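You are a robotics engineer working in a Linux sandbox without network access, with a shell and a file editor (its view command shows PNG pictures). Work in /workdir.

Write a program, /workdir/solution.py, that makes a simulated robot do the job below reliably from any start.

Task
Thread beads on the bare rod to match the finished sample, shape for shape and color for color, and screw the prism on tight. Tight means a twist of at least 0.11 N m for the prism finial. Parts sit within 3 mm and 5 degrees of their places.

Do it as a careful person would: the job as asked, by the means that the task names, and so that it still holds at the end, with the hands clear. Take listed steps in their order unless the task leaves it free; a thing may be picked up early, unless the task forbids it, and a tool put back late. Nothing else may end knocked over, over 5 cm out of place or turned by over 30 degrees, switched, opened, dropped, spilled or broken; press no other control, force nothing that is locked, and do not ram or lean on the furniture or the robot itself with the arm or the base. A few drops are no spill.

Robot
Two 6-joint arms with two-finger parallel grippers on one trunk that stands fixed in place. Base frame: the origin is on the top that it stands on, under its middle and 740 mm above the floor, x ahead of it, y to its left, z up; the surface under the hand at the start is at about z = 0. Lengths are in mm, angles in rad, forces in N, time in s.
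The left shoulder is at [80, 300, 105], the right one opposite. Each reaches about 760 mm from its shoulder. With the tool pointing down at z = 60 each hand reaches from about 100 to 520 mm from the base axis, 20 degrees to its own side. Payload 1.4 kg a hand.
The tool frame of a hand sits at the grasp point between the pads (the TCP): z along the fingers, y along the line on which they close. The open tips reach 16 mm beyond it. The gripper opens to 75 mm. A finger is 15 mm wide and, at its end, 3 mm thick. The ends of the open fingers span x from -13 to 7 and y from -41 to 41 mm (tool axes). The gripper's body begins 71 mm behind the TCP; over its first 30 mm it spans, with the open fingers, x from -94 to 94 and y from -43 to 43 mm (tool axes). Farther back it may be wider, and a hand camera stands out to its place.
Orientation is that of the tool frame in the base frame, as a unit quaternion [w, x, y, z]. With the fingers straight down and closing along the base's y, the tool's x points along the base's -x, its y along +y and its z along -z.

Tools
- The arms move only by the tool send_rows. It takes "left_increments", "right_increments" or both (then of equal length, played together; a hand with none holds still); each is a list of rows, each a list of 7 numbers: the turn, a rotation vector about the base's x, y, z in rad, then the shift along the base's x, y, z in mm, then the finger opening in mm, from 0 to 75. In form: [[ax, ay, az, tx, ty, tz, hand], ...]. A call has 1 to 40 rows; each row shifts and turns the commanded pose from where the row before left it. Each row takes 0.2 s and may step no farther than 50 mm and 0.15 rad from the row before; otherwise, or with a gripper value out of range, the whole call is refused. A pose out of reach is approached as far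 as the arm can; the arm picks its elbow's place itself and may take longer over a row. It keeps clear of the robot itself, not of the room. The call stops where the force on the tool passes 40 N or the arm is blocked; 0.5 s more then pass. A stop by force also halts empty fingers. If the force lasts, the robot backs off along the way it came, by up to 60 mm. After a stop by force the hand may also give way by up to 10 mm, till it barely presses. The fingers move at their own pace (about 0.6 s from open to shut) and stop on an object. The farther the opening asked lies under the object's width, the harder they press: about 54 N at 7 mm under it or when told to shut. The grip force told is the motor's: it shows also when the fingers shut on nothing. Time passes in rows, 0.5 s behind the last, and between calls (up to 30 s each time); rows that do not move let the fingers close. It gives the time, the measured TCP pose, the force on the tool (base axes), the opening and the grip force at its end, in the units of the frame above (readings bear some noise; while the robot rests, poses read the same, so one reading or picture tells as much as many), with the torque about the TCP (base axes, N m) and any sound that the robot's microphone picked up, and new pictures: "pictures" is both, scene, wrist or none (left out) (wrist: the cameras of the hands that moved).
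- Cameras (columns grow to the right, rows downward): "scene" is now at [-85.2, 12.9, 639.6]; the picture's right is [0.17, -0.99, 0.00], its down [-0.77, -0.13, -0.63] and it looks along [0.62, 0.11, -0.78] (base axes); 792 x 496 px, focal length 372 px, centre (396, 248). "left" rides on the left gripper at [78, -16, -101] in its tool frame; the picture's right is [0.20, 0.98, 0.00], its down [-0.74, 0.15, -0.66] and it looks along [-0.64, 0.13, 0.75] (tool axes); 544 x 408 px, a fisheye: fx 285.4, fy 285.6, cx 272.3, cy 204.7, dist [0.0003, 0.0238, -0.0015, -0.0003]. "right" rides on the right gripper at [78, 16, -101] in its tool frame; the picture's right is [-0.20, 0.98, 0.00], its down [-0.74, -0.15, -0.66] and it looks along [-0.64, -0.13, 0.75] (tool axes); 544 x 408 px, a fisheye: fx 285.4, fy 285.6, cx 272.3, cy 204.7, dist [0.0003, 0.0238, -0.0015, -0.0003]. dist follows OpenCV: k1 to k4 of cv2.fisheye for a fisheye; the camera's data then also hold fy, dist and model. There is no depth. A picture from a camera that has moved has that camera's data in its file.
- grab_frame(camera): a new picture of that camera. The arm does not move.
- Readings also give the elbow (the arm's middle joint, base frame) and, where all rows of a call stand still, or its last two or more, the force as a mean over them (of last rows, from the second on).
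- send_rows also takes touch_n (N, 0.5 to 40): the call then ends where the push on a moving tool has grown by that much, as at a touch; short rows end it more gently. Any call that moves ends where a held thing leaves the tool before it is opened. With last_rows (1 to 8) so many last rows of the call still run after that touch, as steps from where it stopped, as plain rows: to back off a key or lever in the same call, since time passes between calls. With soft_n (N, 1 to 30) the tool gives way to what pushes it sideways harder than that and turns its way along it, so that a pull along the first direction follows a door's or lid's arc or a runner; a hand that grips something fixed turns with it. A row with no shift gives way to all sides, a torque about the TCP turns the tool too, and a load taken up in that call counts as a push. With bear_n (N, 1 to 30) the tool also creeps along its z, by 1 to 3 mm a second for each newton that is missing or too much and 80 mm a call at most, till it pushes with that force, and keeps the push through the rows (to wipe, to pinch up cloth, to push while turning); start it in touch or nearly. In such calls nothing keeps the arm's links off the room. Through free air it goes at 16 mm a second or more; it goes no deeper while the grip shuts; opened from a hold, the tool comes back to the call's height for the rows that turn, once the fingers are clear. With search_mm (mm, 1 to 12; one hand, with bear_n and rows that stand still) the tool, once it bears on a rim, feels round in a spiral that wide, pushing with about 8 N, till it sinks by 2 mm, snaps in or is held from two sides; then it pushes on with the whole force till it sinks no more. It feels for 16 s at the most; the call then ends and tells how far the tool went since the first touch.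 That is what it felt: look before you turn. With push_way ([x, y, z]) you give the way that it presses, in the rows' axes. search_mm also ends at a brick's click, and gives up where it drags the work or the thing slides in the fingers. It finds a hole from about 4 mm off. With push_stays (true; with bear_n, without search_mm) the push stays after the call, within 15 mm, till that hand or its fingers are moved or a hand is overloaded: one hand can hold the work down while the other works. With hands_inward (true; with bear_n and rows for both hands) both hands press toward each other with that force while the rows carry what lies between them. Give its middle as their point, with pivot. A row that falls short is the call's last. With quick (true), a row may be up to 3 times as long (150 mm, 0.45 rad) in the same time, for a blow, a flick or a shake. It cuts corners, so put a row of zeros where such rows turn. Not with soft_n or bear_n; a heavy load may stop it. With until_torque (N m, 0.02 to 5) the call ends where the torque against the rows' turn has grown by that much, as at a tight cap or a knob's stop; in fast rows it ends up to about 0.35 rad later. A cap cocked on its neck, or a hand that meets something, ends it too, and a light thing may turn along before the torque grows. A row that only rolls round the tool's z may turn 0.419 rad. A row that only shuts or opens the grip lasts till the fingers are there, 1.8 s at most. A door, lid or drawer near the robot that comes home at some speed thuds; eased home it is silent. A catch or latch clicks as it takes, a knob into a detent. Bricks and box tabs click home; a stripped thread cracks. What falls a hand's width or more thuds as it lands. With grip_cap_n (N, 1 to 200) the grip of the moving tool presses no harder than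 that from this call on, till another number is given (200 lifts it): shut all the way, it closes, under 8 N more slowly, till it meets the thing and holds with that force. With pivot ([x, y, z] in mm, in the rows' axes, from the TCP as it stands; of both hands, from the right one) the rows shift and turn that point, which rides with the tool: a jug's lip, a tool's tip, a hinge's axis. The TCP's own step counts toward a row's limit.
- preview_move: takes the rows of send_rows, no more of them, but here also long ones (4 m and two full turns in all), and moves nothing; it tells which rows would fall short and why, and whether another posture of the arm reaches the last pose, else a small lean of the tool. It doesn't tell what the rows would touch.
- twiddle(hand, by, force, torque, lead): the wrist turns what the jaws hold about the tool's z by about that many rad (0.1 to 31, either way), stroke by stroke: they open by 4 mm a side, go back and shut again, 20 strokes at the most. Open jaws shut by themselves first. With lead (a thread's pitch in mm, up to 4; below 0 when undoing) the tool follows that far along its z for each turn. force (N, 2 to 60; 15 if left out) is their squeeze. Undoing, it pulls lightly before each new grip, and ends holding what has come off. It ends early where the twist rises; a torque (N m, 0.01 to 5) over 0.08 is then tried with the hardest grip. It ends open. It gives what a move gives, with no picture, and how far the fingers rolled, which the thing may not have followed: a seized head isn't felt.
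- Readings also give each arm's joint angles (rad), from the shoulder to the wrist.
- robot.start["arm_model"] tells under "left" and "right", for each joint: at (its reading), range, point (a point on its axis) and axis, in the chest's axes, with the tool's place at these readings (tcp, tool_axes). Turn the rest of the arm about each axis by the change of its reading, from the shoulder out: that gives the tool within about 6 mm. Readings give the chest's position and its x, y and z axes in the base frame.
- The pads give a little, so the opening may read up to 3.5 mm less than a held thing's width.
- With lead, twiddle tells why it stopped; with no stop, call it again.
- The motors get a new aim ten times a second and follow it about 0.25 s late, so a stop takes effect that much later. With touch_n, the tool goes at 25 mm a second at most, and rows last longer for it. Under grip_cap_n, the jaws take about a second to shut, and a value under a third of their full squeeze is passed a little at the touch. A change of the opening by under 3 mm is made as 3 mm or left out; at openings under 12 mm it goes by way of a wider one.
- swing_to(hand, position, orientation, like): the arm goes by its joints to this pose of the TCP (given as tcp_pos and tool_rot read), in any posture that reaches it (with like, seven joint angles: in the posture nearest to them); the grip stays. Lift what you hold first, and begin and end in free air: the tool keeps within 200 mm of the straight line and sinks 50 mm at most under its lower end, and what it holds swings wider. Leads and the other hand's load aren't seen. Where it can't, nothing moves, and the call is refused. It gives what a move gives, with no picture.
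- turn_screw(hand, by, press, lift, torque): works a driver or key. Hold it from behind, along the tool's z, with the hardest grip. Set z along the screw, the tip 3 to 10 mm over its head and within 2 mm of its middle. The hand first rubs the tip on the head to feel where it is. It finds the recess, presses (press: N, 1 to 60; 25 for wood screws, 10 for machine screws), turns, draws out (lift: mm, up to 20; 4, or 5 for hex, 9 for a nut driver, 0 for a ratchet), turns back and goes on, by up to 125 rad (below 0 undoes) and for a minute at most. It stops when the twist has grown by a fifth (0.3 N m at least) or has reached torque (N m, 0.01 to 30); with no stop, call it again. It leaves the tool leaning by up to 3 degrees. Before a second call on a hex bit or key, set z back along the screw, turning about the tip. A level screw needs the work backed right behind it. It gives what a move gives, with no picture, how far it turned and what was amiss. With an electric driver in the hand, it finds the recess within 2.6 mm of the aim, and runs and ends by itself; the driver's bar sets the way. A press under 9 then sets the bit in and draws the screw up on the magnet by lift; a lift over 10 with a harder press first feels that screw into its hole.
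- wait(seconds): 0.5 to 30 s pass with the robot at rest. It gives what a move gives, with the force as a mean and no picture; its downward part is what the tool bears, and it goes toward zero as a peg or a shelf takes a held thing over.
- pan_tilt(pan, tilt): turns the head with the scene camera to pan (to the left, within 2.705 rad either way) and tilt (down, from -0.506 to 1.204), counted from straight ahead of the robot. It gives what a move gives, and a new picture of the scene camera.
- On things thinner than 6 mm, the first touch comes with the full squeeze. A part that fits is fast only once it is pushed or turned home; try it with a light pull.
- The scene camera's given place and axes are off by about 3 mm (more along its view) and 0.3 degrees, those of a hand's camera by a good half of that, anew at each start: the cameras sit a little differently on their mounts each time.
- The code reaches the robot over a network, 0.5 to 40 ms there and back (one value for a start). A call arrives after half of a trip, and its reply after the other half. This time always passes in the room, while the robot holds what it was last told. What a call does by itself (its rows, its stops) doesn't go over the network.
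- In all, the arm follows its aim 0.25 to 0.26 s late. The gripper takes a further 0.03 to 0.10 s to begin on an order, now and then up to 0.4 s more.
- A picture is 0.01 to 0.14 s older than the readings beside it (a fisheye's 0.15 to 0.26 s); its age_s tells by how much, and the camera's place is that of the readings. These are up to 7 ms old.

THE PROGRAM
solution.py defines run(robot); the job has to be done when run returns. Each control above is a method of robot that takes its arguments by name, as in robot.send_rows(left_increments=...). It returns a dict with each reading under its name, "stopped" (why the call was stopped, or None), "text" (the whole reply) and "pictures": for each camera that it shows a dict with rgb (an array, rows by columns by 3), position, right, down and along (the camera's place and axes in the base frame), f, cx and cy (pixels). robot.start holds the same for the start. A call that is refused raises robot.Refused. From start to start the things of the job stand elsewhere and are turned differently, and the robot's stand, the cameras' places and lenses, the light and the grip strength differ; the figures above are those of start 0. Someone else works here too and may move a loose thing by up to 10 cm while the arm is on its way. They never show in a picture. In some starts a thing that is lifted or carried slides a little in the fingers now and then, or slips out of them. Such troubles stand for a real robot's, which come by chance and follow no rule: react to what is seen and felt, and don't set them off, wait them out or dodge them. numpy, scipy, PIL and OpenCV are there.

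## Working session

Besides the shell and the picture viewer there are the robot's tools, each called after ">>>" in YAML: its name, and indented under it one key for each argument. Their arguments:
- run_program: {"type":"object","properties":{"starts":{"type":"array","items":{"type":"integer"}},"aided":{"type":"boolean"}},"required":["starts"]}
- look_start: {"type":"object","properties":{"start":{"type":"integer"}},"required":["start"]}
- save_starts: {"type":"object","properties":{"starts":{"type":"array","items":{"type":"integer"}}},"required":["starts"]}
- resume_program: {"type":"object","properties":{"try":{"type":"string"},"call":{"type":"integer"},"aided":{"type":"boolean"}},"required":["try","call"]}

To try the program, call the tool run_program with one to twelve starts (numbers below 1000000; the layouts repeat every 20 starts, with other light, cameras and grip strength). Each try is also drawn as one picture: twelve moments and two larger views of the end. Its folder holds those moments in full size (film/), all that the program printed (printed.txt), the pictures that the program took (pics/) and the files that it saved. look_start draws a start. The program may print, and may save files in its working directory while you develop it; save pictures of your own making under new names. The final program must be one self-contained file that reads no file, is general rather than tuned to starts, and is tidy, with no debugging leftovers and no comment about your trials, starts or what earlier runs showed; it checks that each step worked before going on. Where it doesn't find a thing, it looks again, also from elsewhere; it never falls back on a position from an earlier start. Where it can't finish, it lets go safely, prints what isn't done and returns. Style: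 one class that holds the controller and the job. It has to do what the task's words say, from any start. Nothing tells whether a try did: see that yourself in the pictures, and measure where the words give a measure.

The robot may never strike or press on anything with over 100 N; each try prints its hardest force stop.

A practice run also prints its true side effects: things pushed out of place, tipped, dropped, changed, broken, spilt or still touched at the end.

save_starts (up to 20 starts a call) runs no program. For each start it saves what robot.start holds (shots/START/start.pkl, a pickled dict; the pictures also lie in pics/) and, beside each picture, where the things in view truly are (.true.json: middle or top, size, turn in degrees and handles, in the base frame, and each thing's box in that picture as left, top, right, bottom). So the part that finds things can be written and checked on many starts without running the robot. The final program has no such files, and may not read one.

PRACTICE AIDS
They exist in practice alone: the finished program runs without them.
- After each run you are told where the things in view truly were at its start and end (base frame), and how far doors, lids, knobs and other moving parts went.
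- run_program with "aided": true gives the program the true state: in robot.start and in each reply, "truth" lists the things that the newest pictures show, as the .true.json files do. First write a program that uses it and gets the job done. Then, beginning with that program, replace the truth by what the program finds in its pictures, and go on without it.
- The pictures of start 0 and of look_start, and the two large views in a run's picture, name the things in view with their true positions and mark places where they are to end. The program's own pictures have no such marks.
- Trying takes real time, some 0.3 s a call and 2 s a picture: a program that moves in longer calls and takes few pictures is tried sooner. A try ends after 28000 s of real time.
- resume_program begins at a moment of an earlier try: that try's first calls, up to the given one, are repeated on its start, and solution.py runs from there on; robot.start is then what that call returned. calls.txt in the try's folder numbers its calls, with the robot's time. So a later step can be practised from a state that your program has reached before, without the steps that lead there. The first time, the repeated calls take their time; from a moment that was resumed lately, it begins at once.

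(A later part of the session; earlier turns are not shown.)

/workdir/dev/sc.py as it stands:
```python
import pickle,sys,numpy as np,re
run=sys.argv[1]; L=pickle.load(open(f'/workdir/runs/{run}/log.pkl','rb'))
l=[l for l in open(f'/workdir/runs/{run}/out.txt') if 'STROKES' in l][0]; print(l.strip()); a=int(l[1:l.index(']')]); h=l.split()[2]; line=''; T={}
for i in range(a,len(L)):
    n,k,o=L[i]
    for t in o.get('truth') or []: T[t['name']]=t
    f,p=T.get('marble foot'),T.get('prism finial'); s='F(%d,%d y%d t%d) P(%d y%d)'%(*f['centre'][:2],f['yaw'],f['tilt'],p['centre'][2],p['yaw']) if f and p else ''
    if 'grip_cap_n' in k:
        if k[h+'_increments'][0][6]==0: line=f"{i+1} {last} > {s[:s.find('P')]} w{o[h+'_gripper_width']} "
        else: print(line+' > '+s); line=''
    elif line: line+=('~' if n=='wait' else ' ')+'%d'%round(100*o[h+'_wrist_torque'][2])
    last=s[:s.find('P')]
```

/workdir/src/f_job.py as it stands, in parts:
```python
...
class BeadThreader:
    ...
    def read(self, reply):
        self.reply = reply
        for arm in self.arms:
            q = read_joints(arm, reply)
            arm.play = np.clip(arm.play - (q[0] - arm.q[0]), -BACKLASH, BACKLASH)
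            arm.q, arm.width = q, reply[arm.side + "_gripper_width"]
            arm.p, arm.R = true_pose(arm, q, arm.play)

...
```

>>> run_program:
  starts: [21,23,25,47,30,31,36,37]
  aided: true

```text
start 21: the program ran to its end; ended at 1856 s after 1029 calls; force stops 0; side effects: none; picture: runs/022_start21/film.png
truly, at the start (base frame, mm): marble foot middle [320.0, 7.0, 132.0], turned 105.0 degrees; flat onyx bead middle [90.0, -16.0, 7.0], turned 111.0 degrees; round amethyst bead middle [444.0, -17.0, 14.0], turned -84.0 degrees; flat moonstone bead middle [152.0, -75.0, 7.0], turned 88.0 degrees; faceted lapis bead middle [327.0, 127.0, 13.0], turned -99.0 degrees; cube amber bead middle [178.0, 270.0, 11.0], turned 0.0 degrees; barrel jade bead middle [501.0, -88.0, 13.0], turned 143.0 degrees; flat moonstone bead middle [188.0, 65.0, 7.0], turned 52.0 degrees; round rose quartz bead middle [207.0, -68.0, 14.0], turned -72.0 degrees; cube lapis bead middle [229.0, 235.0, 11.0], turned 100.0 degrees; faceted amethyst bead middle [336.0, -185.0, 13.0], turned -52.0 degrees; prism finial middle [269.0, -212.0, 17.0], turned 91.0 degrees; medium ring cone middle [262.0, -405.0, 34.0], turned -90.0 degrees; round jade bead middle [354.0, -118.0, 14.0], turned -154.0 degrees; square post middle [342.0, -470.0, 14.0], turned 4.0 degrees; barrel amber bead middle [273.0, 139.0, 13.0], turned -53.0 degrees
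truly, at the end (base frame, mm): marble foot middle [338.0, -11.0, 132.0], turned -1.0 degrees; flat onyx bead middle [339.0, -11.0, 43.0], turned 139.0 degrees; round amethyst bead middle [338.0, -11.0, 64.0], turned -173.0 degrees; flat moonstone bead middle [338.0, -12.0, 172.0], turned 7.0 degrees; faceted lapis bead middle [338.0, -11.0, 105.0], turned 136.0 degrees; cube amber bead middle [338.0, -11.0, 128.0], turned -102.0 degrees; barrel jade bead middle [338.0, -11.0, 152.0], turned 34.0 degrees; flat moonstone bead middle [338.0, -11.0, 85.0], turned -66.0 degrees; round rose quartz bead middle [338.0, -11.0, 193.0], turned -157.0 degrees; cube lapis bead middle [339.0, -11.0, 218.0], turned -11.0 degrees; faceted amethyst bead middle [339.0, -11.0, 241.0], turned -127.0 degrees; prism finial middle [338.0, -11.0, 284.0], turned 7.0 degrees; short ring cone middle [267.0, -472.0, 26.0], turned -90.0 degrees; medium ring cone middle [192.0, -440.0, 34.0], turned -90.0 degrees; square post middle [342.0, -470.0, 14.0], turned 4.0 degrees; medium ring cone middle [262.0, -405.0, 34.0], turned -90.0 degrees
The sample, from the bottom: flat black, round violet, flat white, faceted blue, cube amber, barrel green, flat white, round pink, cube blue, faceted violet
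Stopped, because the prism does not show on the rod. Not done: tightening the prism.

start 23: the program ran to its end; ended at 1928 s after 1127 calls; force stops 0; side effects: none; picture: runs/022_start23/film.png
truly, at the start (base frame, mm): marble foot middle [148.0, -76.0, 132.0], turned -122.0 degrees; flat onyx bead middle [297.0, -125.0, 7.0], turned -151.0 degrees; round amethyst bead middle [400.0, -21.0, 14.0], turned -104.0 degrees; flat moonstone bead middle [336.0, -192.0, 7.0], turned 161.0 degrees; faceted lapis bead middle [283.0, -52.0, 13.0], turned -147.0 degrees; cube amber bead middle [214.0, 136.0, 11.0], turned 67.0 degrees; barrel jade bead middle [215.0, -225.0, 13.0], turned -120.0 degrees; flat moonstone bead middle [358.0, 108.0, 7.0], turned 10.0 degrees; round rose quartz bead middle [318.0, -439.0, 14.0], turned -131.0 degrees; cube lapis bead middle [147.0, 166.0, 11.0], turned -18.0 degrees; faceted amethyst bead middle [361.0, -117.0, 13.0], turned 29.0 degrees; prism finial middle [307.0, -310.0, 17.0], turned 31.0 degrees; round jade bead middle [404.0, -218.0, 14.0], turned -154.0 degrees; finished sample middle [487.0, 93.0, 158.0], turned -70.0 degrees; medium ring cone middle [312.0, -505.0, 34.0], turned -90.0 degrees; supply carton middle [657.0, 340.0, 40.0], turned -86.0 degrees
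truly, at the end (base frame, mm): marble foot middle [185.0, -77.0, 132.0], turned -173.0 degrees; flat onyx bead middle [185.0, -77.0, 43.0], turned 158.0 degrees; round amethyst bead middle [185.0, -77.0, 64.0], turned 173.0 degrees; flat moonstone bead middle [184.0, -77.0, 172.0], turned 114.0 degrees; faceted lapis bead middle [185.0, -77.0, 105.0], turned 166.0 degrees; cube amber bead middle [185.0, -77.0, 128.0], turned -68.0 degrees; barrel jade bead middle [184.0, -77.0, 152.0], turned -109.0 degrees; flat moonstone bead middle [185.0, -77.0, 85.0], turned -59.0 degrees; round rose quartz bead middle [184.0, -77.0, 193.0], turned -124.0 degrees; cube lapis bead middle [184.0, -77.0, 218.0], turned -36.0 degrees; faceted amethyst bead middle [184.0, -77.0, 241.0], turned -98.0 degrees; prism finial middle [185.0, -77.0, 284.0], turned -1.0 degrees; tall ring cone middle [242.0, -610.0, 42.0], turned -90.0 degrees; medium ring cone middle [242.0, -540.0, 34.0], turned -90.0 degrees; short ring cone middle [312.0, -640.0, 26.0], turned -90.0 degrees; short ring cone middle [317.0, -572.0, 26.0], turned -90.0 degrees
The sample, from the bottom: flat black, round violet, flat white, faceted blue, cube amber, barrel green, flat white, round pink, cube blue, faceted violet
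Done: the beads match the sample and the prism is screwed on tight.

start 25: the program ran to its end; ended at 177 s after 84 calls; force stops 1, the hardest at 47 N; side effects: none; picture: runs/022_start25/film.png
truly, at the start (base frame, mm): marble foot middle [378.0, -172.0, 132.0], turned 58.0 degrees; flat onyx bead middle [140.0, -85.0, 7.0], turned -12.0 degrees; round amethyst bead middle [138.0, -11.0, 14.0], turned 180.0 degrees; flat moonstone bead middle [162.0, 80.0, 7.0], turned -27.0 degrees; faceted lapis bead middle [283.0, 51.0, 13.0], turned 7.0 degrees; cube amber bead middle [80.0, 132.0, 11.0], turned -69.0 degrees; barrel jade bead middle [251.0, -48.0, 13.0], turned -105.0 degrees; flat moonstone bead middle [193.0, 294.0, 7.0], turned -167.0 degrees; round rose quartz bead middle [441.0, 57.0, 14.0], turned 110.0 degrees; cube lapis bead middle [324.0, 375.0, 11.0], turned -159.0 degrees; faceted amethyst bead middle [348.0, 61.0, 13.0], turned 140.0 degrees; prism finial middle [370.0, 206.0, 17.0], turned -75.0 degrees; bangle bar middle [372.0, -410.0, 23.0], turned -88.0 degrees; square post middle [292.0, -370.0, 14.0], turned 4.0 degrees; finished sample middle [514.0, 173.0, 158.0], turned -108.0 degrees; barrel amber bead middle [223.0, 239.0, 13.0], turned -53.0 degrees
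truly, at the end (base frame, mm): marble foot middle [378.0, -172.0, 132.0], turned 58.0 degrees; flat onyx bead middle [140.0, -85.0, 7.0], turned -12.0 degrees; round amethyst bead middle [138.0, -11.0, 14.0], turned 180.0 degrees; flat moonstone bead middle [162.0, 80.0, 7.0], turned -27.0 degrees; faceted lapis bead middle [283.0, 51.0, 13.0], turned 7.0 degrees; cube amber bead middle [80.0, 132.0, 11.0], turned -69.0 degrees; barrel jade bead middle [251.0, -48.0, 13.0], turned -105.0 degrees; flat moonstone bead middle [193.0, 294.0, 7.0], turned -167.0 degrees; round rose quartz bead middle [441.0, 57.0, 14.0], turned 110.0 degrees; cube lapis bead middle [324.0, 375.0, 11.0], turned -159.0 degrees; faceted amethyst bead middle [348.0, 61.0, 13.0], turned 140.0 degrees; prism finial middle [370.0, 206.0, 17.0], turned -75.0 degrees; lapis bangle middle [232.0, -875.0, 8.0], turned -90.0 degrees; short ring cone middle [212.0, -440.0, 26.0], turned -90.0 degrees
Stopped, because the right arm found no free way. Not done: the beads, the prism.
The right hand is not clear: the right arm found no free way.

start 47: the program ran to its end; ended at 1917 s after 1104 calls; force stops 0; side effects: none; picture: runs/022_start47/film.png
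truly, at the start (base frame, mm): marble foot middle [356.0, 71.0, 132.0], turned 160.0 degrees; flat onyx bead middle [290.0, -169.0, 7.0], turned -101.0 degrees; round amethyst bead middle [71.0, 161.0, 14.0], turned -165.0 degrees; flat moonstone bead middle [203.0, -82.0, 7.0], turned -5.0 degrees; cube amber bead middle [412.0, 301.0, 11.0], turned 50.0 degrees; barrel jade bead middle [360.0, -210.0, 13.0], turned 63.0 degrees; flat moonstone bead middle [215.0, 33.0, 7.0], turned 118.0 degrees; round rose quartz bead middle [235.0, 270.0, 14.0], turned 147.0 degrees; cube lapis bead middle [150.0, 169.0, 11.0], turned -175.0 degrees; faceted amethyst bead middle [92.0, 2.0, 13.0], turned 123.0 degrees; prism finial middle [80.0, 83.0, 17.0], turned -152.0 degrees; square post middle [342.0, -420.0, 14.0], turned 4.0 degrees; medium ring cone middle [262.0, -355.0, 34.0], turned -90.0 degrees; barrel amber bead middle [273.0, 189.0, 13.0], turned -53.0 degrees; bangle bar middle [422.0, -460.0, 23.0], turned -88.0 degrees; short ring cone middle [267.0, -422.0, 26.0], turned -90.0 degrees
truly, at the end (base frame, mm): marble foot middle [379.0, 63.0, 132.0], turned 77.0 degrees; flat onyx bead middle [378.0, 63.0, 43.0], turned -158.0 degrees; round amethyst bead middle [379.0, 62.0, 64.0], turned 29.0 degrees; flat moonstone bead middle [379.0, 62.0, 85.0], turned -53.0 degrees; faceted lapis bead middle [379.0, 62.0, 105.0], turned -99.0 degrees; cube amber bead middle [379.0, 62.0, 128.0], turned 16.0 degrees; barrel jade bead middle [379.0, 62.0, 152.0], turned -11.0 degrees; flat moonstone bead middle [379.0, 62.0, 172.0], turned 87.0 degrees; round rose quartz bead middle [379.0, 63.0, 193.0], turned -41.0 degrees; cube lapis bead middle [379.0, 63.0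, 218.0], turned 4.0 degrees; faceted amethyst bead middle [379.0, 63.0, 241.0], turned 169.0 degrees; prism finial middle [379.0, 63.0, 284.0], turned -72.0 degrees
The sample, from the bottom: flat black, round violet, flat white, faceted blue, cube amber, barrel green, flat white, round pink, cube blue, faceted violet
Done: the beads match the sample and the prism is screwed on tight.

start 30: the program ran to its end; ended at 343 s after 137 calls; force stops 0; side effects: none; picture: runs/022_start30/film.png
truly, at the start (base frame, mm): marble foot middle [323.0, 370.0, 132.0], turned -25.0 degrees; flat onyx bead middle [154.0, -254.0, 7.0], turned -44.0 degrees; round amethyst bead middle [282.0, -109.0, 14.0], turned -164.0 degrees; flat moonstone bead middle [479.0, -122.0, 7.0], turned -12.0 degrees; faceted lapis bead middle [203.0, 179.0, 13.0], turned 92.0 degrees; cube amber bead middle [187.0, 93.0, 11.0], turned 107.0 degrees; barrel jade bead middle [151.0, -62.0, 13.0], turned -30.0 degrees; flat moonstone bead middle [61.0, 155.0, 7.0], turned 158.0 degrees; round rose quartz bead middle [497.0, -30.0, 14.0], turned 78.0 degrees; cube lapis bead middle [354.0, 144.0, 11.0], turned -3.0 degrees; faceted amethyst bead middle [205.0, -90.0, 13.0], turned -3.0 degrees; prism finial middle [245.0, -1.0, 17.0], turned -53.0 degrees; square post middle [342.0, -420.0, 14.0], turned 4.0 degrees; medium ring cone middle [262.0, -355.0, 34.0], turned -90.0 degrees; barrel amber bead middle [273.0, 189.0, 13.0], turned -53.0 degrees; bangle bar middle [422.0, -460.0, 23.0], turned -88.0 degrees
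truly, at the end (base frame, mm): marble foot middle [323.0, 370.0, 132.0], turned -25.0 degrees; flat onyx bead middle [142.0, -326.0, 7.0], turned -38.0 degrees; round amethyst bead middle [282.0, -109.0, 14.0], turned -164.0 degrees; flat moonstone bead middle [479.0, -122.0, 7.0], turned -12.0 degrees; faceted lapis bead middle [203.0, 179.0, 13.0], turned 92.0 degrees; cube amber bead middle [187.0, 93.0, 11.0], turned 107.0 degrees; barrel jade bead middle [151.0, -62.0, 13.0], turned -30.0 degrees; flat moonstone bead middle [61.0, 155.0, 7.0], turned 158.0 degrees; round rose quartz bead middle [497.0, -30.0, 14.0], turned 78.0 degrees; cube lapis bead middle [354.0, 144.0, 11.0], turned -3.0 degrees; faceted amethyst bead middle [205.0, -90.0, 13.0], turned -3.0 degrees; prism finial middle [245.0, -1.0, 17.0], turned -53.0 degrees; tall ring cone middle [192.0, -460.0, 42.0], turned -90.0 degrees; short ring cone middle [262.0, -490.0, 26.0], turned -90.0 degrees; short ring cone middle [267.0, -422.0, 26.0], turned -90.0 degrees; medium ring cone middle [192.0, -390.0, 34.0], turned -90.0 degrees
The sample, from the bottom: flat black, round violet, flat white, faceted blue, cube amber, barrel green, flat white, round pink, cube blue, faceted violet
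A setback: the right arm found no free way.
A setback: the right arm found no free way.
A setback: the right arm found no free way.
A setback: the right arm found no free way.
A setback: the right arm found no free way.
A setback: the right arm found no free way.
A setback: the right arm found no free way.
A setback: the right arm found no free way.
A setback: the right arm found no free way.
A setback: the right arm found no free way.
A setback: the right arm found no free way.
A setback: the right arm found no free way.
A setback: the right arm found no free way.
A setback: the right arm found no free way.
Stopped, because the right arm found no free way. Not done: the flat black bead, the round violet bead, the flat white bead, the faceted blue bead, the cube amber bead, the barrel green bead, the flat white bead, the round pink bead, the cube blue bead, the faceted violet bead, the prism.

start 31: the program ran to its end; ended at 1832 s after 1011 calls; force stops 0; side effects: none; picture: runs/022_start31/film.png
truly, at the start (base frame, mm): marble foot middle [304.0, 40.0, 132.0], turned 76.0 degrees; flat onyx bead middle [277.0, -143.0, 7.0], turned 17.0 degrees; round amethyst bead middle [309.0, -72.0, 14.0], turned -19.0 degrees; flat moonstone bead middle [513.0, -116.0, 7.0], turned -136.0 degrees; faceted lapis bead middle [477.0, 29.0, 13.0], turned 10.0 degrees; cube amber bead middle [386.0, 329.0, 11.0], turned 19.0 degrees; barrel jade bead middle [343.0, -126.0, 13.0], turned 30.0 degrees; flat moonstone bead middle [164.0, 124.0, 7.0], turned -158.0 degrees; round rose quartz bead middle [356.0, -211.0, 14.0], turned -91.0 degrees; cube lapis bead middle [322.0, 235.0, 11.0], turned 95.0 degrees; faceted amethyst bead middle [108.0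, 28.0, 13.0], turned -48.0 degrees; prism finial middle [178.0, 312.0, 17.0], turned 47.0 degrees; finished sample middle [472.0, 174.0, 158.0], turned -55.0 degrees; medium ring cone middle [312.0, -405.0, 34.0], turned -90.0 degrees; barrel amber bead middle [323.0, 139.0, 13.0], turned -53.0 degrees; square post middle [392.0, -470.0, 14.0], turned 4.0 degrees
truly, at the end (base frame, mm): marble foot middle [285.0, 41.0, 132.0], turned 49.0 degrees; flat onyx bead middle [285.0, 41.0, 43.0], turned -22.0 degrees; round amethyst bead middle [285.0, 41.0, 64.0], turned 7.0 degrees; flat moonstone bead middle [284.0, 40.0, 172.0], turned -137.0 degrees; faceted lapis bead middle [284.0, 41.0, 105.0], turned -41.0 degrees; cube amber bead middle [285.0, 41.0, 128.0], turned -30.0 degrees; barrel jade bead middle [285.0, 41.0, 152.0], turned 18.0 degrees; flat moonstone bead middle [285.0, 41.0, 85.0], turned 138.0 degrees; round rose quartz bead middle [285.0, 41.0, 193.0], turned -108.0 degrees; cube lapis bead middle [285.0, 41.0, 218.0], turned 71.0 degrees; faceted amethyst bead middle [285.0, 40.0, 241.0], turned -9.0 degrees; prism finial middle [285.0, 41.0, 284.0], turned 23.0 degrees; tall ring cone middle [242.0, -510.0, 42.0], turned -90.0 degrees; short ring cone middle [312.0, -540.0, 26.0], turned -90.0 degrees; medium ring cone middle [242.0, -440.0, 34.0], turned -90.0 degrees; short ring cone middle [317.0, -472.0, 26.0], turned -90.0 degrees
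The sample, from the bottom: flat black, round violet, flat white, faceted blue, cube amber, barrel green, flat white, round pink, cube blue, faceted violet
Stopped, because the prism does not show on the rod. Not done: tightening the prism.

start 36: the program ran to its end; ended at 1533 s after 752 calls; force stops 0; side effects: none; picture: runs/022_start36/film.png
truly, at the start (base frame, mm): marble foot middle [310.0, -33.0, 132.0], turned -89.0 degrees; flat onyx bead middle [139.0, 126.0, 7.0], turned -69.0 degrees; round amethyst bead middle [260.0, 185.0, 14.0], turned 143.0 degrees; flat moonstone bead middle [306.0, -139.0, 7.0], turned -55.0 degrees; faceted lapis bead middle [469.0, 319.0, 13.0], turned -155.0 degrees; cube amber bead middle [154.0, -29.0, 11.0], turned 22.0 degrees; barrel jade bead middle [472.0, -55.0, 13.0], turned 10.0 degrees; flat moonstone bead middle [236.0, 127.0, 7.0], turned -84.0 degrees; round rose quartz bead middle [134.0, 44.0, 14.0], turned -47.0 degrees; cube lapis bead middle [248.0, 249.0, 11.0], turned -62.0 degrees; faceted amethyst bead middle [416.0, -6.0, 13.0], turned -72.0 degrees; prism finial middle [87.0, -174.0, 17.0], turned 3.0 degrees; medium ring cone middle [312.0, -405.0, 34.0], turned -90.0 degrees; finished sample middle [491.0, 144.0, 158.0], turned -125.0 degrees; barrel amber bead middle [323.0, 139.0, 13.0], turned -53.0 degrees; square post middle [392.0, -470.0, 14.0], turned 4.0 degrees
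truly, at the end (base frame, mm): marble foot middle [310.0, -33.0, 132.0], turned -89.0 degrees; flat onyx bead middle [310.0, -33.0, 43.0], turned -118.0 degrees; round amethyst bead middle [310.0, -33.0, 64.0], turned 128.0 degrees; flat moonstone bead middle [311.0, -34.0, 84.0], turned -65.0 degrees; faceted lapis bead middle [311.0, -34.0, 104.0], turned 151.0 degrees; cube amber bead middle [310.0, -33.0, 128.0], turned 91.0 degrees; barrel jade bead middle [310.0, -33.0, 152.0], turned 22.0 degrees; flat moonstone bead middle [310.0, -33.0, 172.0], turned -109.0 degrees; round rose quartz bead middle [310.0, -33.0, 193.0], turned -80.0 degrees; cube lapis bead middle [311.0, -33.0, 217.0], turned -87.0 degrees; faceted amethyst bead middle [311.0, -33.0, 241.0], turned -74.0 degrees; prism finial middle [87.0, -174.0, 17.0], turned 3.0 degrees; tall ring cone middle [242.0, -510.0, 42.0], turned -90.0 degrees; short ring cone middle [312.0, -540.0, 26.0], turned -90.0 degrees; medium ring cone middle [242.0, -440.0, 34.0], turned -90.0 degrees; short ring cone middle [317.0, -472.0, 26.0], turned -90.0 degrees
The sample, from the bottom: flat black, round violet, flat white, faceted blue, cube amber, barrel green, flat white, round pink, cube blue, faceted violet
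A setback: the fingers did not get hold of the flat black bead.
A setback: the fingers did not get hold of the prism.
A setback: the fingers did not get hold of the prism.
A setback: the fingers did not get hold of the prism.
A setback: the fingers did not get hold of the prism.
A setback: the fingers did not get hold of the prism.
A setback: the fingers did not get hold of the prism.
A setback: the fingers did not get hold of the prism.
A setback: the fingers did not get hold of the prism.
A setback: the fingers did not get hold of the prism.
A setback: no hand can get at the prism.
A setback: the fingers did not get hold of the prism.
A setback: the fingers did not get hold of the prism.
A setback: the fingers did not get hold of the prism.
A setback: the fingers did not get hold of the prism.
Stopped, because the fingers did not get hold of the prism. Not done: the prism.

start 37: the program ran to its end; ended at 2120 s after 1106 calls; force stops 0; side effects: ring cone tipped; ring cone was pushed out of place; picture: runs/022_start37/film.png
truly, at the start (base frame, mm): marble foot middle [468.0, -30.0, 132.0], turned 111.0 degrees; flat onyx bead middle [274.0, -222.0, 7.0], turned -179.0 degrees; round amethyst bead middle [272.0, -150.0, 14.0], turned -115.0 degrees; flat moonstone bead middle [185.0, -209.0, 7.0], turned 34.0 degrees; faceted lapis bead middle [183.0, -62.0, 13.0], turned 75.0 degrees; cube amber bead middle [143.0, 24.0, 11.0], turned 10.0 degrees; barrel jade bead middle [241.0, 61.0, 13.0], turned -31.0 degrees; flat moonstone bead middle [337.0, -99.0, 7.0], turned 163.0 degrees; round rose quartz bead middle [263.0, -312.0, 14.0], turned -4.0 degrees; cube lapis bead middle [389.0, 134.0, 11.0], turned -102.0 degrees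; faceted amethyst bead middle [382.0, -283.0, 13.0], turned -94.0 degrees; prism finial middle [335.0, -14.0, 17.0], turned 38.0 degrees; round jade bead middle [404.0, -168.0, 14.0], turned -154.0 degrees; medium ring cone middle [312.0, -455.0, 34.0], turned -90.0 degrees; barrel amber bead middle [323.0, 89.0, 13.0], turned -53.0 degrees; square post middle [392.0, -520.0, 14.0], turned 4.0 degrees
truly, at the end (base frame, mm): marble foot middle [446.0, -6.0, 132.0], turned 76.0 degrees; flat onyx bead middle [446.0, -6.0, 43.0], turned 37.0 degrees; round amethyst bead middle [446.0, -6.0, 64.0], turned -85.0 degrees; flat moonstone bead middle [445.0, -6.0, 172.0], turned 66.0 degrees; faceted lapis bead middle [446.0, -6.0, 105.0], turned 70.0 degrees; cube amber bead middle [446.0, -6.0, 128.0], turned -50.0 degrees; barrel jade bead middle [446.0, -6.0, 152.0], turned -78.0 degrees; flat moonstone bead middle [445.0, -6.0, 85.0], turned 127.0 degrees; round rose quartz bead middle [446.0, -6.0, 193.0], turned 66.0 degrees; cube lapis bead middle [445.0, -6.0, 218.0], turned -141.0 degrees; faceted amethyst bead middle [446.0, -6.0, 241.0], turned -73.0 degrees; prism finial middle [446.0, -6.0, 284.0], turned 17.0 degrees; medium ring cone middle [242.0, -490.0, 34.0], turned -90.0 degrees; short ring cone middle [317.0, -522.0, 26.0], turned -90.0 degrees; medium ring cone middle [273.0, -469.0, 27.0], turned -77.0 degrees
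The sample, from the bottom: flat black, round violet, flat white, faceted blue, cube amber, barrel green, flat white, round pink, cube blue, faceted violet
A setback: the flat black bead left the fingers.
A setback: the next piece was not found.
A setback: the next piece was not found.
A setback: the next piece was not found.
A setback: the next piece was not found.
A setback: the next piece was not found.
A setback: the next piece was not found.
Stopped, because the prism does not show on the rod. Not done: tightening the prism.
```

```bash
cd /workdir; for s in 21 23 47 31 37; do echo == $s; grep "HOLD\|TIGHT\|calls \|crack" runs/022_start$s/out.txt | cut -c1-200; python3 dev/sc.py 022_start$s | cut -c1-560 | (head -2; echo ...; cat > /dev/null); python3 dev/sc.py 022_start$s | cut -c1-620 | tail -6; done
```

```text
== 21
[604] HOLD right [ 28.  -37.9  14.2] [ 0.6  4.7 -8.8] off [-0.9 -1.3  1.3] [-0.7, -0.7, 14.5]
[912] TIGHT [ 4.3  4.1  2.3 14.6 11.5 14.7 14.1 17.1 16.  15.7 16.9 20.1]
calls 1029 real 4336 cpu 119
[604] STROKES left 59.99999999999999 [   0.9   -9.1  -19.1  -29.1  -39.1  -49.1  -59.1  -69.1  -79.1  -89.1  -99.1 -109.1]
672 F(320,7 y105 t0)  > F(320,7 y105 t0)  w31.8  1 2 -1 1 > F(320,7 y105 t0) P(289 y129)
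...
836 F(320,7 y105 t0)  > F(320,7 y105 t0)  w32.5  0 4 3 2 > F(320,7 y105 t0) P(285 y64)
845 F(320,7 y105 t0)  > F(320,7 y105 t0)  w30.8  -2 -1 2 4 > F(320,7 y105 t0) P(285 y-45)
854 F(320,7 y105 t0)  > F(320,7 y105 t0)  w32.9  4 5 5 15~2~2~3~7 > F(320,7 y105 t0) P(284 y-155)
867 F(320,7 y105 t0)  > F(320,7 y105 t0)  w30.4  14~16~15~16~13 31~12~14~11~11 20~17~15~13~16 15~18~15~15~11 41~22~20~16~13 27~19~15~16~17 28~19~15~16~16 22~16~19~18~18 36~19~24~20~21 33~19~22~16~21 113~34~25~23~25 53~30~27~25~21 68~30~27~23~25 > F(342,16 y73 t0) P(284 y101)
939 F(342,16 y73 t0)  > F(342,16 y73 t0)  w32.5  19~-2~-5~-6~-2 61~17~18~16~13 54~28~28~27~30 57~36~30~30~32 43~32~38~31~30 60~38~39~39~34 71~49~45~41~39 51~26~26~24~26 59~40~34~34~38 39~38~40~44~39 56~42~40~41~35 63~53~43~39~37 72~41~41~40~40 45~46~43~42~42 54~50~48~49~42 54~43~39~48~45 > F(338,-12 y-1 t0) P(284 y7)
 > F(338,-12 y-1 t0) P(284 y7)
== 23
[689] HOLD right [ 18.1 -42.9  14.7] [-1.7  4.  -9. ] off [ 1.3 -1.1  3.5] [0.7, -2.9, 15.8]
[993] TIGHT [ 2.6 -3.5 -0.2  5.7  2.6  4.  10.1 13.1 12.5 11.2 22.7 24.2]
calls 1127 real 4483 cpu 126
[689] STROKES left 55.0 [ -26.3  -36.3  -46.3  -56.3  -66.3  -76.3  -86.3  -96.3 -106.3 -116.3 -126.3]
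752 F(148,-76 y-122 t0)  > F(148,-76 y-122 t0)  w32.5  5 1 0 2 > F(148,-76 y-122 t0) P(289 y149)
...
941 F(148,-76 y-122 t0)  > F(148,-76 y-122 t0)  w31.8  0 3 4 -2 > F(148,-76 y-122 t0) P(285 y-46)
950 F(148,-76 y-122 t0)  > F(148,-76 y-122 t0)  w30.5  1 7 4 10~4~6~8~4 > F(148,-75 y-122 t0) P(284 y-146)
963 F(148,-75 y-122 t0)  > F(148,-75 y-122 t0)  w31.1  31~10~15~12~8 26~17~13~14~13 26~18~13~12~12 63~16~10~13~11 45~28~24~22~22 87~29~28~25~20 46~24~22~17~19 40~30~25~23~27 64~28~29~25~21 42~22~24~23~18 43~27~22~40~22 34~28~21~22~24 > F(167,-73 y-145 t0) P(284 y129)
1030 F(167,-73 y-145 t0)  > F(167,-73 y-144 t0)  w30.9  61~16~16~17~12 50~23~23~23~25 61~24~23~22~19 71~17~17~12~22 54~34~28~28~27 111~39~35~31~27 24~8~9~5~7 14~7~13~11~7 12~10~10~10~8 12~15~9~10~7 10~10~10~15~12 12~6~8~7~8 23~9~9~9~6 19~27~28~18~18 > F(185,-77 y-173 t0) P(284 y36)
1108 F(185,-77 y-173 t0)  > F(185,-77 y-173 t0)  w31.5  7 20~0~1~1~-2 16~11~11~10~10 > F(185,-77 y-173 t0) P(284 y-1)
 > F(185,-77 y-173 t0) P(284 y-1)
== 47
[653] HOLD right [ 13.4 -46.9  14.1] [ 1.1  5.5 -8.3] off [ 2.7 -2.4  4.6] [-2.0, -3.0, 14.8]
[966] TIGHT [ 1.4 -2.1 -0.6  3.9  4.4  1.9  6.4 12.1 13.  -2.1 17.  20.4]
calls 1104 real 4229 cpu 106
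[653] STROKES left 59.99999999999999 [ 12.9   2.9  -7.1 -17.1 -27.1 -37.1 -47.1 -57.1 -67.1 -77.1 -87.1 -97.1]
723 F(356,71 y160 t0)  > F(356,71 y160 t0)  w32.5  4 3 -1 2 > F(356,71 y160 t0) P(289 y29)
...
910 F(357,72 y161 t0)  > F(357,72 y161 t0)  w33.0  5 2 -1 1 > F(357,72 y161 t0) P(285 y-141)
922 F(357,72 y161 t0)  > F(357,72 y161 t0)  w30.9  4 5 13~1~7~2~2 12~6~9~10~7 > F(357,72 y161 t0) P(284 y108)
941 F(357,72 y161 t0)  > F(357,72 y161 t0)  w32.8  30~13~13~12~11 20~21~12~11~9 29~-1~-2~0~-4 28~20~15~17~18 49~23~21~19~21 94~27~22~21~23 28~21~19~18~21 32~24~24~22~22 58~24~27~19~23 106~21~24~24~23 41~28~27~24~26 39~28~26~26~25 41~31~30~28~29 > F(371,78 y140 t0) P(284 y22)
1014 F(371,78 y140 t0)  > F(371,78 y140 t0)  w32.8  19~7~5~2~0 14~0~2~-3~-4 39~27~26~26~25 94~38~32~30~25 31~28~28~25~27 71~33~33~30~33 75~46~38~36~33 91~39~36~35~33 68~42~37~36~38 35~24~31~32~31 47~36~33~32~30 52~33~35~32~35 28~33~30~30~29 > F(378,62 y76 t0) P(284 y-72)
1086 F(378,62 y76 t0)  > F(379,62 y77 t0)  w33.0  24~2~1~-2~-1 20~14~14~17~14 > F(379,62 y77 t0) P(284 y-72)
 > F(379,62 y77 t0) P(284 y-72)
== 31
[665] HOLD left [-15.8  47.9  14.8] [ 2.9 -3.1 -9. ] off [-0.6  2.4  1.4] [-1.2, 0.7, 15.6]
[960] TIGHT [-1.1  1.6  2.3 -2.8  2.9  6.6  7.3  1.5  1.9 15.3 20.5 22.4]
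calls 1011 real 3938 cpu 119
[665] STROKES right 65.0 [104.8  94.8  84.8  74.8  64.8  54.8  44.8  34.8  24.8  14.8   4.8  -5.2]
734 F(304,39 y76 t0)  > F(304,39 y76 t0)  w32.8  -4 3 4 3 > F(304,39 y76 t0) P(289 y46)
...
893 F(304,39 y77 t0)  > F(304,39 y77 t0)  w33.0  2 0 6 0 > F(304,39 y77 t0) P(285 y91)
903 F(304,39 y77 t0)  > F(304,39 y77 t0)  w31.9  1 9~-1~6~-2~3 2 1 > F(304,39 y77 t0) P(285 y-19)
916 F(304,38 y77 t0)  > F(304,38 y77 t0)  w32.3  -1 0 3 4 > F(304,38 y77 t0) P(285 y-127)
926 F(304,38 y77 t0)  > F(304,38 y77 t0)  w32.8  -2 4 8 13~7~11~11~7 > F(304,38 y77 t0) P(284 y123)
939 F(304,38 y77 t0)  > F(304,38 y77 t0)  w31.5  2 11~3~4~2~1 31~16~18~18~13 35~25~23~20~18 43~27~25~22~20 77~28~24~24~25 48~26~23~22~21 55~28~26~24~26 67~36~29~26~24 106~33~31~28~25 87~24~25~23~21 43~30~26~30~27 81~28~26~25~29 > F(285,41 y49 t0) P(284 y23)
 > F(285,41 y49 t0) P(284 y23)
== 37
[738] HOLD left [ 3.5 46.4 14.7] [ 2.2 -4.2 -8.8] off [0.2 2.5 1.9] [-0.2, 0.1, 12.5]
[1050] TIGHT [-5.1  2.7  3.   1.3  1.9  2.7  6.   5.3  2.9 14.2 18.5 19.4]
calls 1106 real 4202 cpu 180
[738] STROKES right 65.0 [ 83.3  73.3  63.3  53.3  43.3  33.3  23.3  13.3   3.3  -6.7 -16.7]
802 F(468,-30 y111 t0)  > F(468,-30 y111 t0)  w32.0  4 0 -1 1 > F(468,-30 y111 t0) P(289 y42)
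...
991 F(468,-30 y110 t0)  > F(468,-30 y110 t0)  w30.7  -3 1 -2 4 > F(468,-30 y110 t0) P(285 y50)
1003 F(468,-30 y110 t0)  > F(468,-30 y110 t0)  w32.2  -4 -1 1 -3 > F(468,-30 y110 t0) P(285 y-49)
1013 F(468,-30 y110 t0)  > F(468,-30 y110 t0)  w33.0  3 4 3 4 > F(468,-30 y110 t0) P(285 y-148)
1023 F(468,-30 y110 t0)  > F(468,-30 y110 t0)  w32.8  3 7 7 5 > F(468,-30 y110 t0) P(284 y113)
1035 F(468,-30 y110 t0)  > F(468,-30 y110 t0)  w31.7  27~13~16~12~17 26~20~20~18~18 38~22~20~18~20 34~26~21~21~16 34~19~18~20~20 21~17~15~16~16 21~18~17~18~17 55~21~22~21~20 36~24~24~19~18 86~22~22~19~22 31~9~10~26~22 79~23~22~19~19 > F(446,-6 y76 t0) P(284 y17)
 > F(446,-6 y76 t0) P(284 y17)
```

```bash
cd /workdir && cat > dev/tw.py <<'E'
import pickle,sys,numpy as np
for run in sys.argv[1:]:
    L=pickle.load(open(f'/workdir/runs/{run}/log.pkl','rb')); out=open(f'/workdir/runs/{run}/out.txt').read().split('\n')
    l=[l for l in out if 'STROKES' in l][0]; a=int(l[1:l.index(']')]); h=l.split()[2]; g='left' if h=='right' else 'right'
    t=[int(l[1:l.index(']')]) for l in out if 'TIGHT' in l] or [0]; T={}; print(run); line=[]
    for i in range(len(L)):
        n,k,o=L[i]
        for x in o.get('truth') or []: T[x['name']]=x
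        if i>a and n=='wait' and k['seconds']>1 and i<(t[0] or 1e9)+25:
            f,p=T['marble foot'],T['prism finial']; nx=[L[i+d][2] for d in (1,2,3,4)]
            print(f" {i+1}{'*' if i+5==t[0] else ' '} tw {np.mean([o[h+'_wrist_torque'] for o in nx],0).round(2)} F {np.mean([o[h+'_mean force'] for o in nx],0).round(1)} hold {np.mean([o[g+'_mean force'] for o in nx],0).round(1)} foot {f['centre'][:2]} {f['yaw']} t{f['tilt']} rel {(p['yaw']-f['yaw'])%360}")
E
python3 dev/tw.py 022_start21 022_start23 022_start47 022_start31 022_start37
```

```text
022_start21
 859  tw [-0.02 -0.04  0.03] F [-1.1  0.4  0.1] hold [ 0.5 -0.5 13.3] foot [320.0, 7.0] 105.0 t0 rel 100.0Traceback (most recent call last):
  File "/workdir/dev/tw.py", line 11, in <module>
    print(f" {i+1}{'*' if i+5==t[0] else ' '} tw {np.mean([o[h+'_wrist_torque'] for o in nx],0).round(2)} F {np.mean([o[h+'_mean force'] for o in nx],0).round(1)} hold {np.mean([o[g+'_mean force'] for o in nx],0).round(1)} foot {f['centre'][:2]} {f['yaw']} t{f['tilt']} rel {(p['yaw']-f['yaw'])%360}")
                                                                                                                      ~^^^^^^^^^^^^^^^^^
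KeyError: 'left_mean force'
```

```bash
cd /workdir && sed -i "s/o\[h+'_mean force'\]/o[h+'_force']/; s/o\[g+'_mean force'\]/o[g+'_force']/" dev/tw.py; python3 dev/tw.py 022_start21 022_start23 022_start47 022_start31 022_start37
```

```text
022_start21
 859  tw [-0.02 -0.04  0.03] F [-1.4 -0.1  0.3] hold [ 0.4 -1.1 13.5] foot [320.0, 7.0] 105.0 t0 rel 100.0
 869  tw [-0.17 -0.01  0.19] F [-1.1  0.4  0.9] hold [-0.1  0.2 12.3] foot [322.0, 9.0] 103.0 t0 rel 76.0
 874  tw [-0.22  0.01  0.14] F [-1.   1.4  0.6] hold [ 0.6 -0.2 13.2] foot [322.0, 10.0] 101.0 t0 rel 71.0
 879  tw [-0.17  0.15  0.15] F [-0.7  1.2  1. ] hold [ 0.8  0.2 12.2] foot [324.0, 12.0] 99.0 t0 rel 67.0
 884  tw [-0.13  0.21  0.2 ] F [1.9 0.1 0.2] hold [-0.9  0.7 11.7] foot [327.0, 15.0] 95.0 t0 rel 65.0
 889  tw [-0.1   0.28  0.19] F [ 2.7 -0.9 -1.2] hold [-0.4  0.6 11.8] foot [329.0, 17.0] 92.0 t0 rel 61.0
 894  tw [-0.15  0.4   0.19] F [ 2.5  0.8 -0.8] hold [ 0.2 -0.8 12.8] foot [332.0, 19.0] 88.0 t0 rel 59.0
 899  tw [-0.16  0.5   0.17] F [ 2.9  1.6 -0. ] hold [ 0.5 -1.4 15.5] foot [334.0, 19.0] 86.0 t0 rel 55.0
 904  tw [-0.08  0.55  0.23] F [2.9 2.6 0.5] hold [ 0.  -0.9 15. ] foot [337.0, 20.0] 82.0 t0 rel 53.0
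 909  tw [-0.02  0.6   0.24] F [3.6 1.6 0.6] hold [ 0.3 -1.8 15.7] foot [339.0, 19.0] 80.0 t0 rel 48.0
 914  tw [0.02 0.62 0.43] F [3.5 1.3 1.5] hold [ 0.2 -1.7 15.1] foot [342.0, 16.0] 74.0 t0 rel 46.0
 919  tw [0.29 0.68 0.32] F [4.6 2.4 3.9] hold [ 0.5 -1.6 15.8] foot [342.0, 16.0] 74.0 t0 rel 39.0
 924  tw [0.35 0.62 0.35] F [4.6 1.3 4.4] hold [-0.1 -2.  16.2] foot [341.0, 16.0] 74.0 t0 rel 32.0
 929  tw [0.32 0.45 0.2 ] F [3.8 1.7 4.3] hold [-0.2 -2.  15.6] foot [341.0, 16.0] 73.0 t0 rel 28.0
022_start23
 955  tw [-0.04 -0.06  0.05] F [-0.6  2.6  0.3] hold [ 1.2 -2.6 17.4] foot [148.0, -75.0] -122.0 t0 rel 336.0
 965  tw [-0.19  0.12  0.15] F [-1.7  2.3  2. ] hold [ 0.6 -1.6 16.5] foot [148.0, -75.0] -122.0 t0 rel 312.0
 970  tw [-0.18  0.18  0.16] F [-1.1  1.2  1.8] hold [ 1.2 -2.5 17.9] foot [149.0, -75.0] -123.0 t0 rel 307.0
 975  tw [-0.04  0.12  0.25] F [-1.5  2.8  1.8] hold [ 1.7 -3.  17. ] foot [150.0, -75.0] -124.0 t0 rel 301.0
 980  tw [-0.01  0.19  0.2 ] F [-0.7  3.4  2.6] hold [ 1.2 -2.3 17.2] foot [151.0, -75.0] -125.0 t0 rel 296.0
 985  tw [0.1  0.16 0.39] F [ 0.1 -0.5 -0.1] hold [ 0.  -1.  14.6] foot [152.0, -74.0] -126.0 t0 rel 292.0
 990  tw [0.03 0.25 0.3 ] F [ 0.6  1.2 -0.4] hold [ 0.8 -1.5 15.5] foot [155.0, -73.0] -130.0 t0 rel 290.0
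 995  tw [0.09 0.33 0.25] F [ 0.6  1.8 -0. ] hold [ 0.9 -1.9 16.8] foot [158.0, -72.0] -134.0 t0 rel 288.0
 1000  tw [0.13 0.37 0.35] F [1.6 1.8 0.2] hold [ 0.8 -2.3 16.8] foot [160.0, -72.0] -136.0 t0 rel 285.0
 1005  tw [0.33 0.39 0.29] F [2.6 1.9 1.7] hold [ 1.2 -2.6 18.2] foot [163.0, -72.0] -139.0 t0 rel 282.0
 1010  tw [0.45 0.52 0.27] F [3.6 1.2 2.1] hold [ 1.2 -3.  18.7] foot [166.0, -72.0] -142.0 t0 rel 279.0
 1015  tw [0.51 0.42 0.3 ] F [3.8 0.6 1.6] hold [ 1.2 -2.2 18.1] foot [167.0, -72.0] -144.0 t0 rel 275.0
022_start47
 926  tw [0.04 0.15 0.06] F [-0.5  0.8  1. ] hold [-1.6 -1.6 13.4] foot [357.0, 72.0] 161.0 t0 rel 333.0
 931  tw [0.08 0.17 0.07] F [ 0.6 -1.2 -0.2] hold [-1.9 -1.6 14.4] foot [357.0, 72.0] 161.0 t0 rel 307.0
 943  tw [-0.23 -0.02  0.14] F [-0.2  0.4  1. ] hold [-1.3 -1.4 13.6] foot [357.0, 72.0] 161.0 t0 rel 287.0
 948  tw [-0.22 -0.06  0.15] F [ 0.  -0.   0.8] hold [-1.7 -1.5 14. ] foot [357.0, 72.0] 161.0 t0 rel 281.0
 953  tw [-0.07  0.11  0.06] F [-1.1  1.5  1.4] hold [-1.6 -1.3 13.5] foot [357.0, 72.0] 161.0 t0 rel 280.0
 958  tw [-0.08  0.08  0.25] F [-0.4  0.1  0.9] hold [-1.7 -1.3 13. ] foot [357.0, 73.0] 160.0 t0 rel 279.0
 963  tw [-0.01  0.06  0.39] F [ 1.1 -1.8 -1.5] hold [-1.7 -1.  13.1] foot [358.0, 74.0] 158.0 t0 rel 275.0
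 968  tw [-0.12  0.24  0.24] F [ 1.1 -0.8 -0.4] hold [-2.1 -0.7 12.6] foot [358.0, 74.0] 157.0 t0 rel 270.0
 973  tw [-0.17  0.25  0.22] F [ 0.8  0.7 -0.8] hold [-2.  -1.  12.5] foot [361.0, 76.0] 153.0 t0 rel 268.0
 978  tw [-0.2   0.3   0.31] F [ 1.8  0.7 -1.2] hold [-2.  -0.8 12.7] foot [364.0, 78.0] 149.0 t0 rel 266.0
 983  tw [-0.17  0.28  0.44] F [ 1.  -0.4 -1.1] hold [-1.6 -1.4 13.6] foot [367.0, 78.0] 146.0 t0 rel 262.0
 988  tw [0.06 0.66 0.28] F [ 3.2 -0.7  0.2] hold [-1.9 -1.7 15.2] foot [368.0, 79.0] 145.0 t0 rel 257.0
022_start31
 906  tw [-0.27 -0.18  0.02] F [-1.   0.6  0.7] hold [-0.2  1.8 14. ] foot [304.0, 39.0] 77.0 t0 rel 319.0
 931  tw [-0.13  0.05  0.08] F [ 0.1 -0.8  0.7] hold [-0.4  1.9 14.5] foot [304.0, 38.0] 77.0 t0 rel 46.0
 942  tw [ 0.05 -0.18  0.1 ] F [-0.2 -0.9  1. ] hold [ 0.   0.9 14.1] foot [304.0, 38.0] 77.0 t0 rel 36.0
 947  tw [-0.04 -0.2   0.21] F [-2.4 -2.7  1.4] hold [ 0.   2.3 15.1] foot [299.0, 37.0] 71.0 t0 rel 16.0
 952  tw [-0.06 -0.13  0.26] F [-2.9 -3.1  2.2] hold [-0.5  2.7 16.4] foot [298.0, 37.0] 70.0 t1 rel 11.0
 957  tw [-0.04 -0.03  0.36] F [-2.8 -3.3  0.4] hold [-0.8  2.1 15.8] foot [296.0, 36.0] 68.0 t1 rel 6.0
 962  tw [-0.09 -0.13  0.3 ] F [-3.2 -2.6  0.4] hold [-0.4  2.  15.2] foot [294.0, 36.0] 66.0 t1 rel 2.0
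 967  tw [-0.16 -0.12  0.3 ] F [-4.2 -2.7  0.8] hold [-0.3  2.4 15.8] foot [292.0, 37.0] 63.0 t1 rel 359.0
 972  tw [-0.22 -0.26  0.36] F [-4.3 -2.2  1. ] hold [-1.   2.2 15.2] foot [291.0, 37.0] 61.0 t2 rel 355.0
 977  tw [-0.12 -0.42  0.46] F [-3.9 -1.8 -0.2] hold [-0.9  2.9 16.2] foot [291.0, 38.0] 61.0 t2 rel 348.0
 982  tw [-0.16 -0.25  0.43] F [-4.6 -2.3  0.2] hold [-0.4  3.1 15.4] foot [289.0, 38.0] 58.0 t2 rel 344.0
022_start37
 1037  tw [-0.05 -0.16  0.18] F [-1.8 -2.3  1.3] hold [ 0.2  1.2 13. ] foot [467.0, -30.0] 110.0 t0 rel 336.0
 1042  tw [-0.06 -0.06  0.24] F [-1.7 -1.8  1.7] hold [ 0.1  1.3 12.9] foot [467.0, -30.0] 110.0 t0 rel 329.0
 1047  tw [-0.1  -0.09  0.23] F [-2.3 -1.   1.5] hold [ 0.1  1.8 13.7] foot [465.0, -29.0] 108.0 t0 rel 325.0
 1052  tw [-0.14 -0.1   0.23] F [-3.  -1.3  1.4] hold [ 0.1  2.4 14.6] foot [461.0, -26.0] 103.0 t0 rel 324.0
 1057  tw [-0.2 -0.1  0.2] F [-3.6 -0.3  0.3] hold [ 0.4  2.1 14.2] foot [457.0, -23.0] 98.0 t0 rel 322.0
 1062  tw [-0.27 -0.06  0.17] F [-4.   0.2  0.5] hold [ 0.4  2.2 14.3] foot [454.0, -20.0] 93.0 t0 rel 321.0
 1067  tw [-0.28 -0.05  0.27] F [-4.4  0.1 -0.3] hold [ 0.4  2.9 14.2] foot [451.0, -16.0] 89.0 t0 rel 318.0
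 1072  tw [-0.38  0.    0.25] F [-4.4  0.9  0.4] hold [-0.6  2.  13.8] foot [450.0, -14.0] 86.0 t1 rel 315.0
```

```bash
cd /workdir && tail -22 runs/022_start25/out.txt | cut -c1-400; echo; sed -n '/pattern/,$p' runs/022_start30/out.txt | cut -c1-300 | head -30
```

```text
[41] t=87 survey right eye [ 104. -192.  273.] n=12 res [0.5 0.3 0.2] med 0.21 loose 13 former 0
[44] t=93 survey right eye [132. 111. 169.] n=8 res [1.  0.3 0.3] med 0.14 loose 13 former 0
[47] t=101 survey right eye [ 476. -106.  198.] n=11 res [0.5 0.5 0.5] med 0.31 loose 13 former 0
[50] t=107 survey right eye [ 265. -275.  284.] n=14 res [0.5 0.4 0.3] med 0.25 loose 13 former 0
[52] t=110 survey scene eye [-88.  -1. 627.] n=15 res [0.4 0.4 0.3] med 0.20 loose 13 former 0
[55] t=116 survey right eye [245. -25. 236.] n=9 res [1.6 0.4 0.3] med 0.27 loose 13 former 0
[58] t=122 survey right eye [ 224. -132.  335.] n=1 res [0.5] med 0.54 loose 13 former 0
[60] t=124 survey scene eye [-88.  -1. 627.] n=15 res [1.4 0.4 0.3] med 0.21 loose 13 former 0
[63] t=130 survey right eye [ 140. -288.  355.] n=2 res [0.3 0.1] med 0.18 loose 13 former 0
[66] t=133 survey right eye [ 233. -212.  353.] n=2 res [0.6 0.1] med 0.32 loose 13 former 0
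[69] t=139 survey scene eye [-88.  -1. 627.] n=15 res [0.4 0.4 0.3] med 0.21 loose 13 former 0
[72] t=149 survey left eye [347. 125.  71.] n=0 res [] med 0.00 loose 13 former 0
[75] t=154 survey left eye [405. 309. 141.] n=1 res [5.1] med 5.09 loose 13 former 0
[78] t=158 survey left eye [370. 282. 218.] n=0 res [] med 0.00 loose 13 former 0
  [80] TEXT ['stops so far: 1, the hardest at 47 N', 'stopped in row 27 (right hand): the force on the tool passed its limit at 47 N (the readings are from after the stop); the commanded pose is now the measured one']
  [80] !! travel: the right arm found no free way
  [81] TEXT ['stops so far: 1, the hardest at 47 N']
  [82] TEXT ['stops so far: 1, the hardest at 47 N']
  [83] TEXT ['stops so far: 1, the hardest at 47 N']
  [84] TEXT ['stops so far: 1, the hardest at 47 N']
  [84] !! travel: the right arm found no free way
calls 84 real 169 cpu 36

pattern [('black', 'flat', 0.74), ('violet', 'round', 0.29), ('white', 'flat', 0.45), ('blue', 'faceted', 0.35), ('amber', 'cube', 0.46), ('green', 'barrel', 0.34), ('white', 'flat', 0.46), ('pink', 'round', 0.16), ('blue', 'cube', 0.37), ('violet', 'faceted', 0.2)]
loose [('amber', 'barrel', [275.0, 189.0], 2), ('amber', 'cube', [190.0, 93.0], 2), ('green', 'round', [356.0, -68.0], 2), ('green', 'barrel', [154.0, -62.0], 2), ('blue', 'cube', [357.0, 144.0], 2), ('blue', 'faceted', [205.0, 179.0], 2), ('violet', 'round', [284.0, -108.0], 2), ('violet', 'faceted
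[80] t=185 survey scene eye [-89.  -1. 635.] n=17 res [1.5 0.4 0.4] med 0.18 loose 15 former 0
[83] t=197 survey left eye [ 129. -103.   94.] n=1 res [1.8] med 1.77 loose 15 former 0
[86] t=208 survey scene eye [-89.  -1. 635.] n=16 res [1.5 0.4 0.3] med 0.18 loose 14 former 1
[89] t=219 survey left eye [ 240. -131.  101.] n=1 res [1.9] med 1.86 loose 13 former 2
[92] t=229 survey scene eye [-89.  -1. 635.] n=15 res [0.8 0.4 0.4] med 0.16 loose 13 former 2
[95] t=237 survey left eye [401. 413. 235.] n=2 res [0.8 0.4] med 0.55 loose 13 former 2
[99] t=247 survey left eye [424. 289. 254.] n=3 res [0.4 0.3 0.1] med 0.28 loose 13 former 2
[103] t=258 survey left eye [274.  87. 232.] n=4 res [0.2 0.2 0.1] med 0.15 loose 13 former 2
[107] t=272 survey right eye [215.  25. 220.] n=7 res [0.5 0.4 0.3] med 0.25 loose 13 former 2
[110] t=277 survey right eye [313. -97. 244.] n=6 res [1.3 1.2 0.5] med 0.44 loose 14 former 2
  [110] !! travel: the right arm found no free way
[113] t=286 survey scene eye [-89.  -1. 635.] n=16 res [0.9 0.5 0.4] med 0.14 loose 14 former 2
  [113] !! travel: the right arm found no free way
[115] t=291 survey scene eye [-89.  -1. 635.] n=16 res [0.9 0.5 0.4] med 0.15 loose 14 former 2
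  [115] !! travel: the right arm found no free way
[117] t=296 survey scene eye [-89.  -1. 635.] n=16 res [0.9 0.5 0.4] med 0.15 loose 14 former 2
  [117] !! travel: the right arm found no free way
[119] t=301 survey scene eye [-89.  -1. 635.] n=16 res [0.9 0.5 0.4] med 0.15 loose 14 former 2
  [119] !! travel: the right arm found no free way
[121] t=305 survey scene eye [-89.  -1. 635.] n=16 res [0.9 0.5 0.4] med 0.14 loose 14 former 2
  [121] !! travel: the right arm found no free way
[123] t=310 survey scene eye [-90.  -1. 635.] n=16 res [1.  0.5 0.4] med 0.12 loose 14 former 2
  [123] !! travel: the right arm found no free way
[125] t=315 survey scene eye [-89.  -1. 635.] n=16 res [0.9 0.5 0.4] med 0.16 loose 14 former 2
  [125] !! travel: the right arm found no free way
[127] t=319 survey scene eye [-89.  -1. 635.] n=16 res [0.9 0.5 0.4] med 0.14 loose 14 former 2
  [127] !! travel: the right arm found no free way
[129] t=324 survey scene eye [-89.  -1. 635.] n=16 res [0.9 0.5 0.4] med 0.15 loose 14 former 2
```

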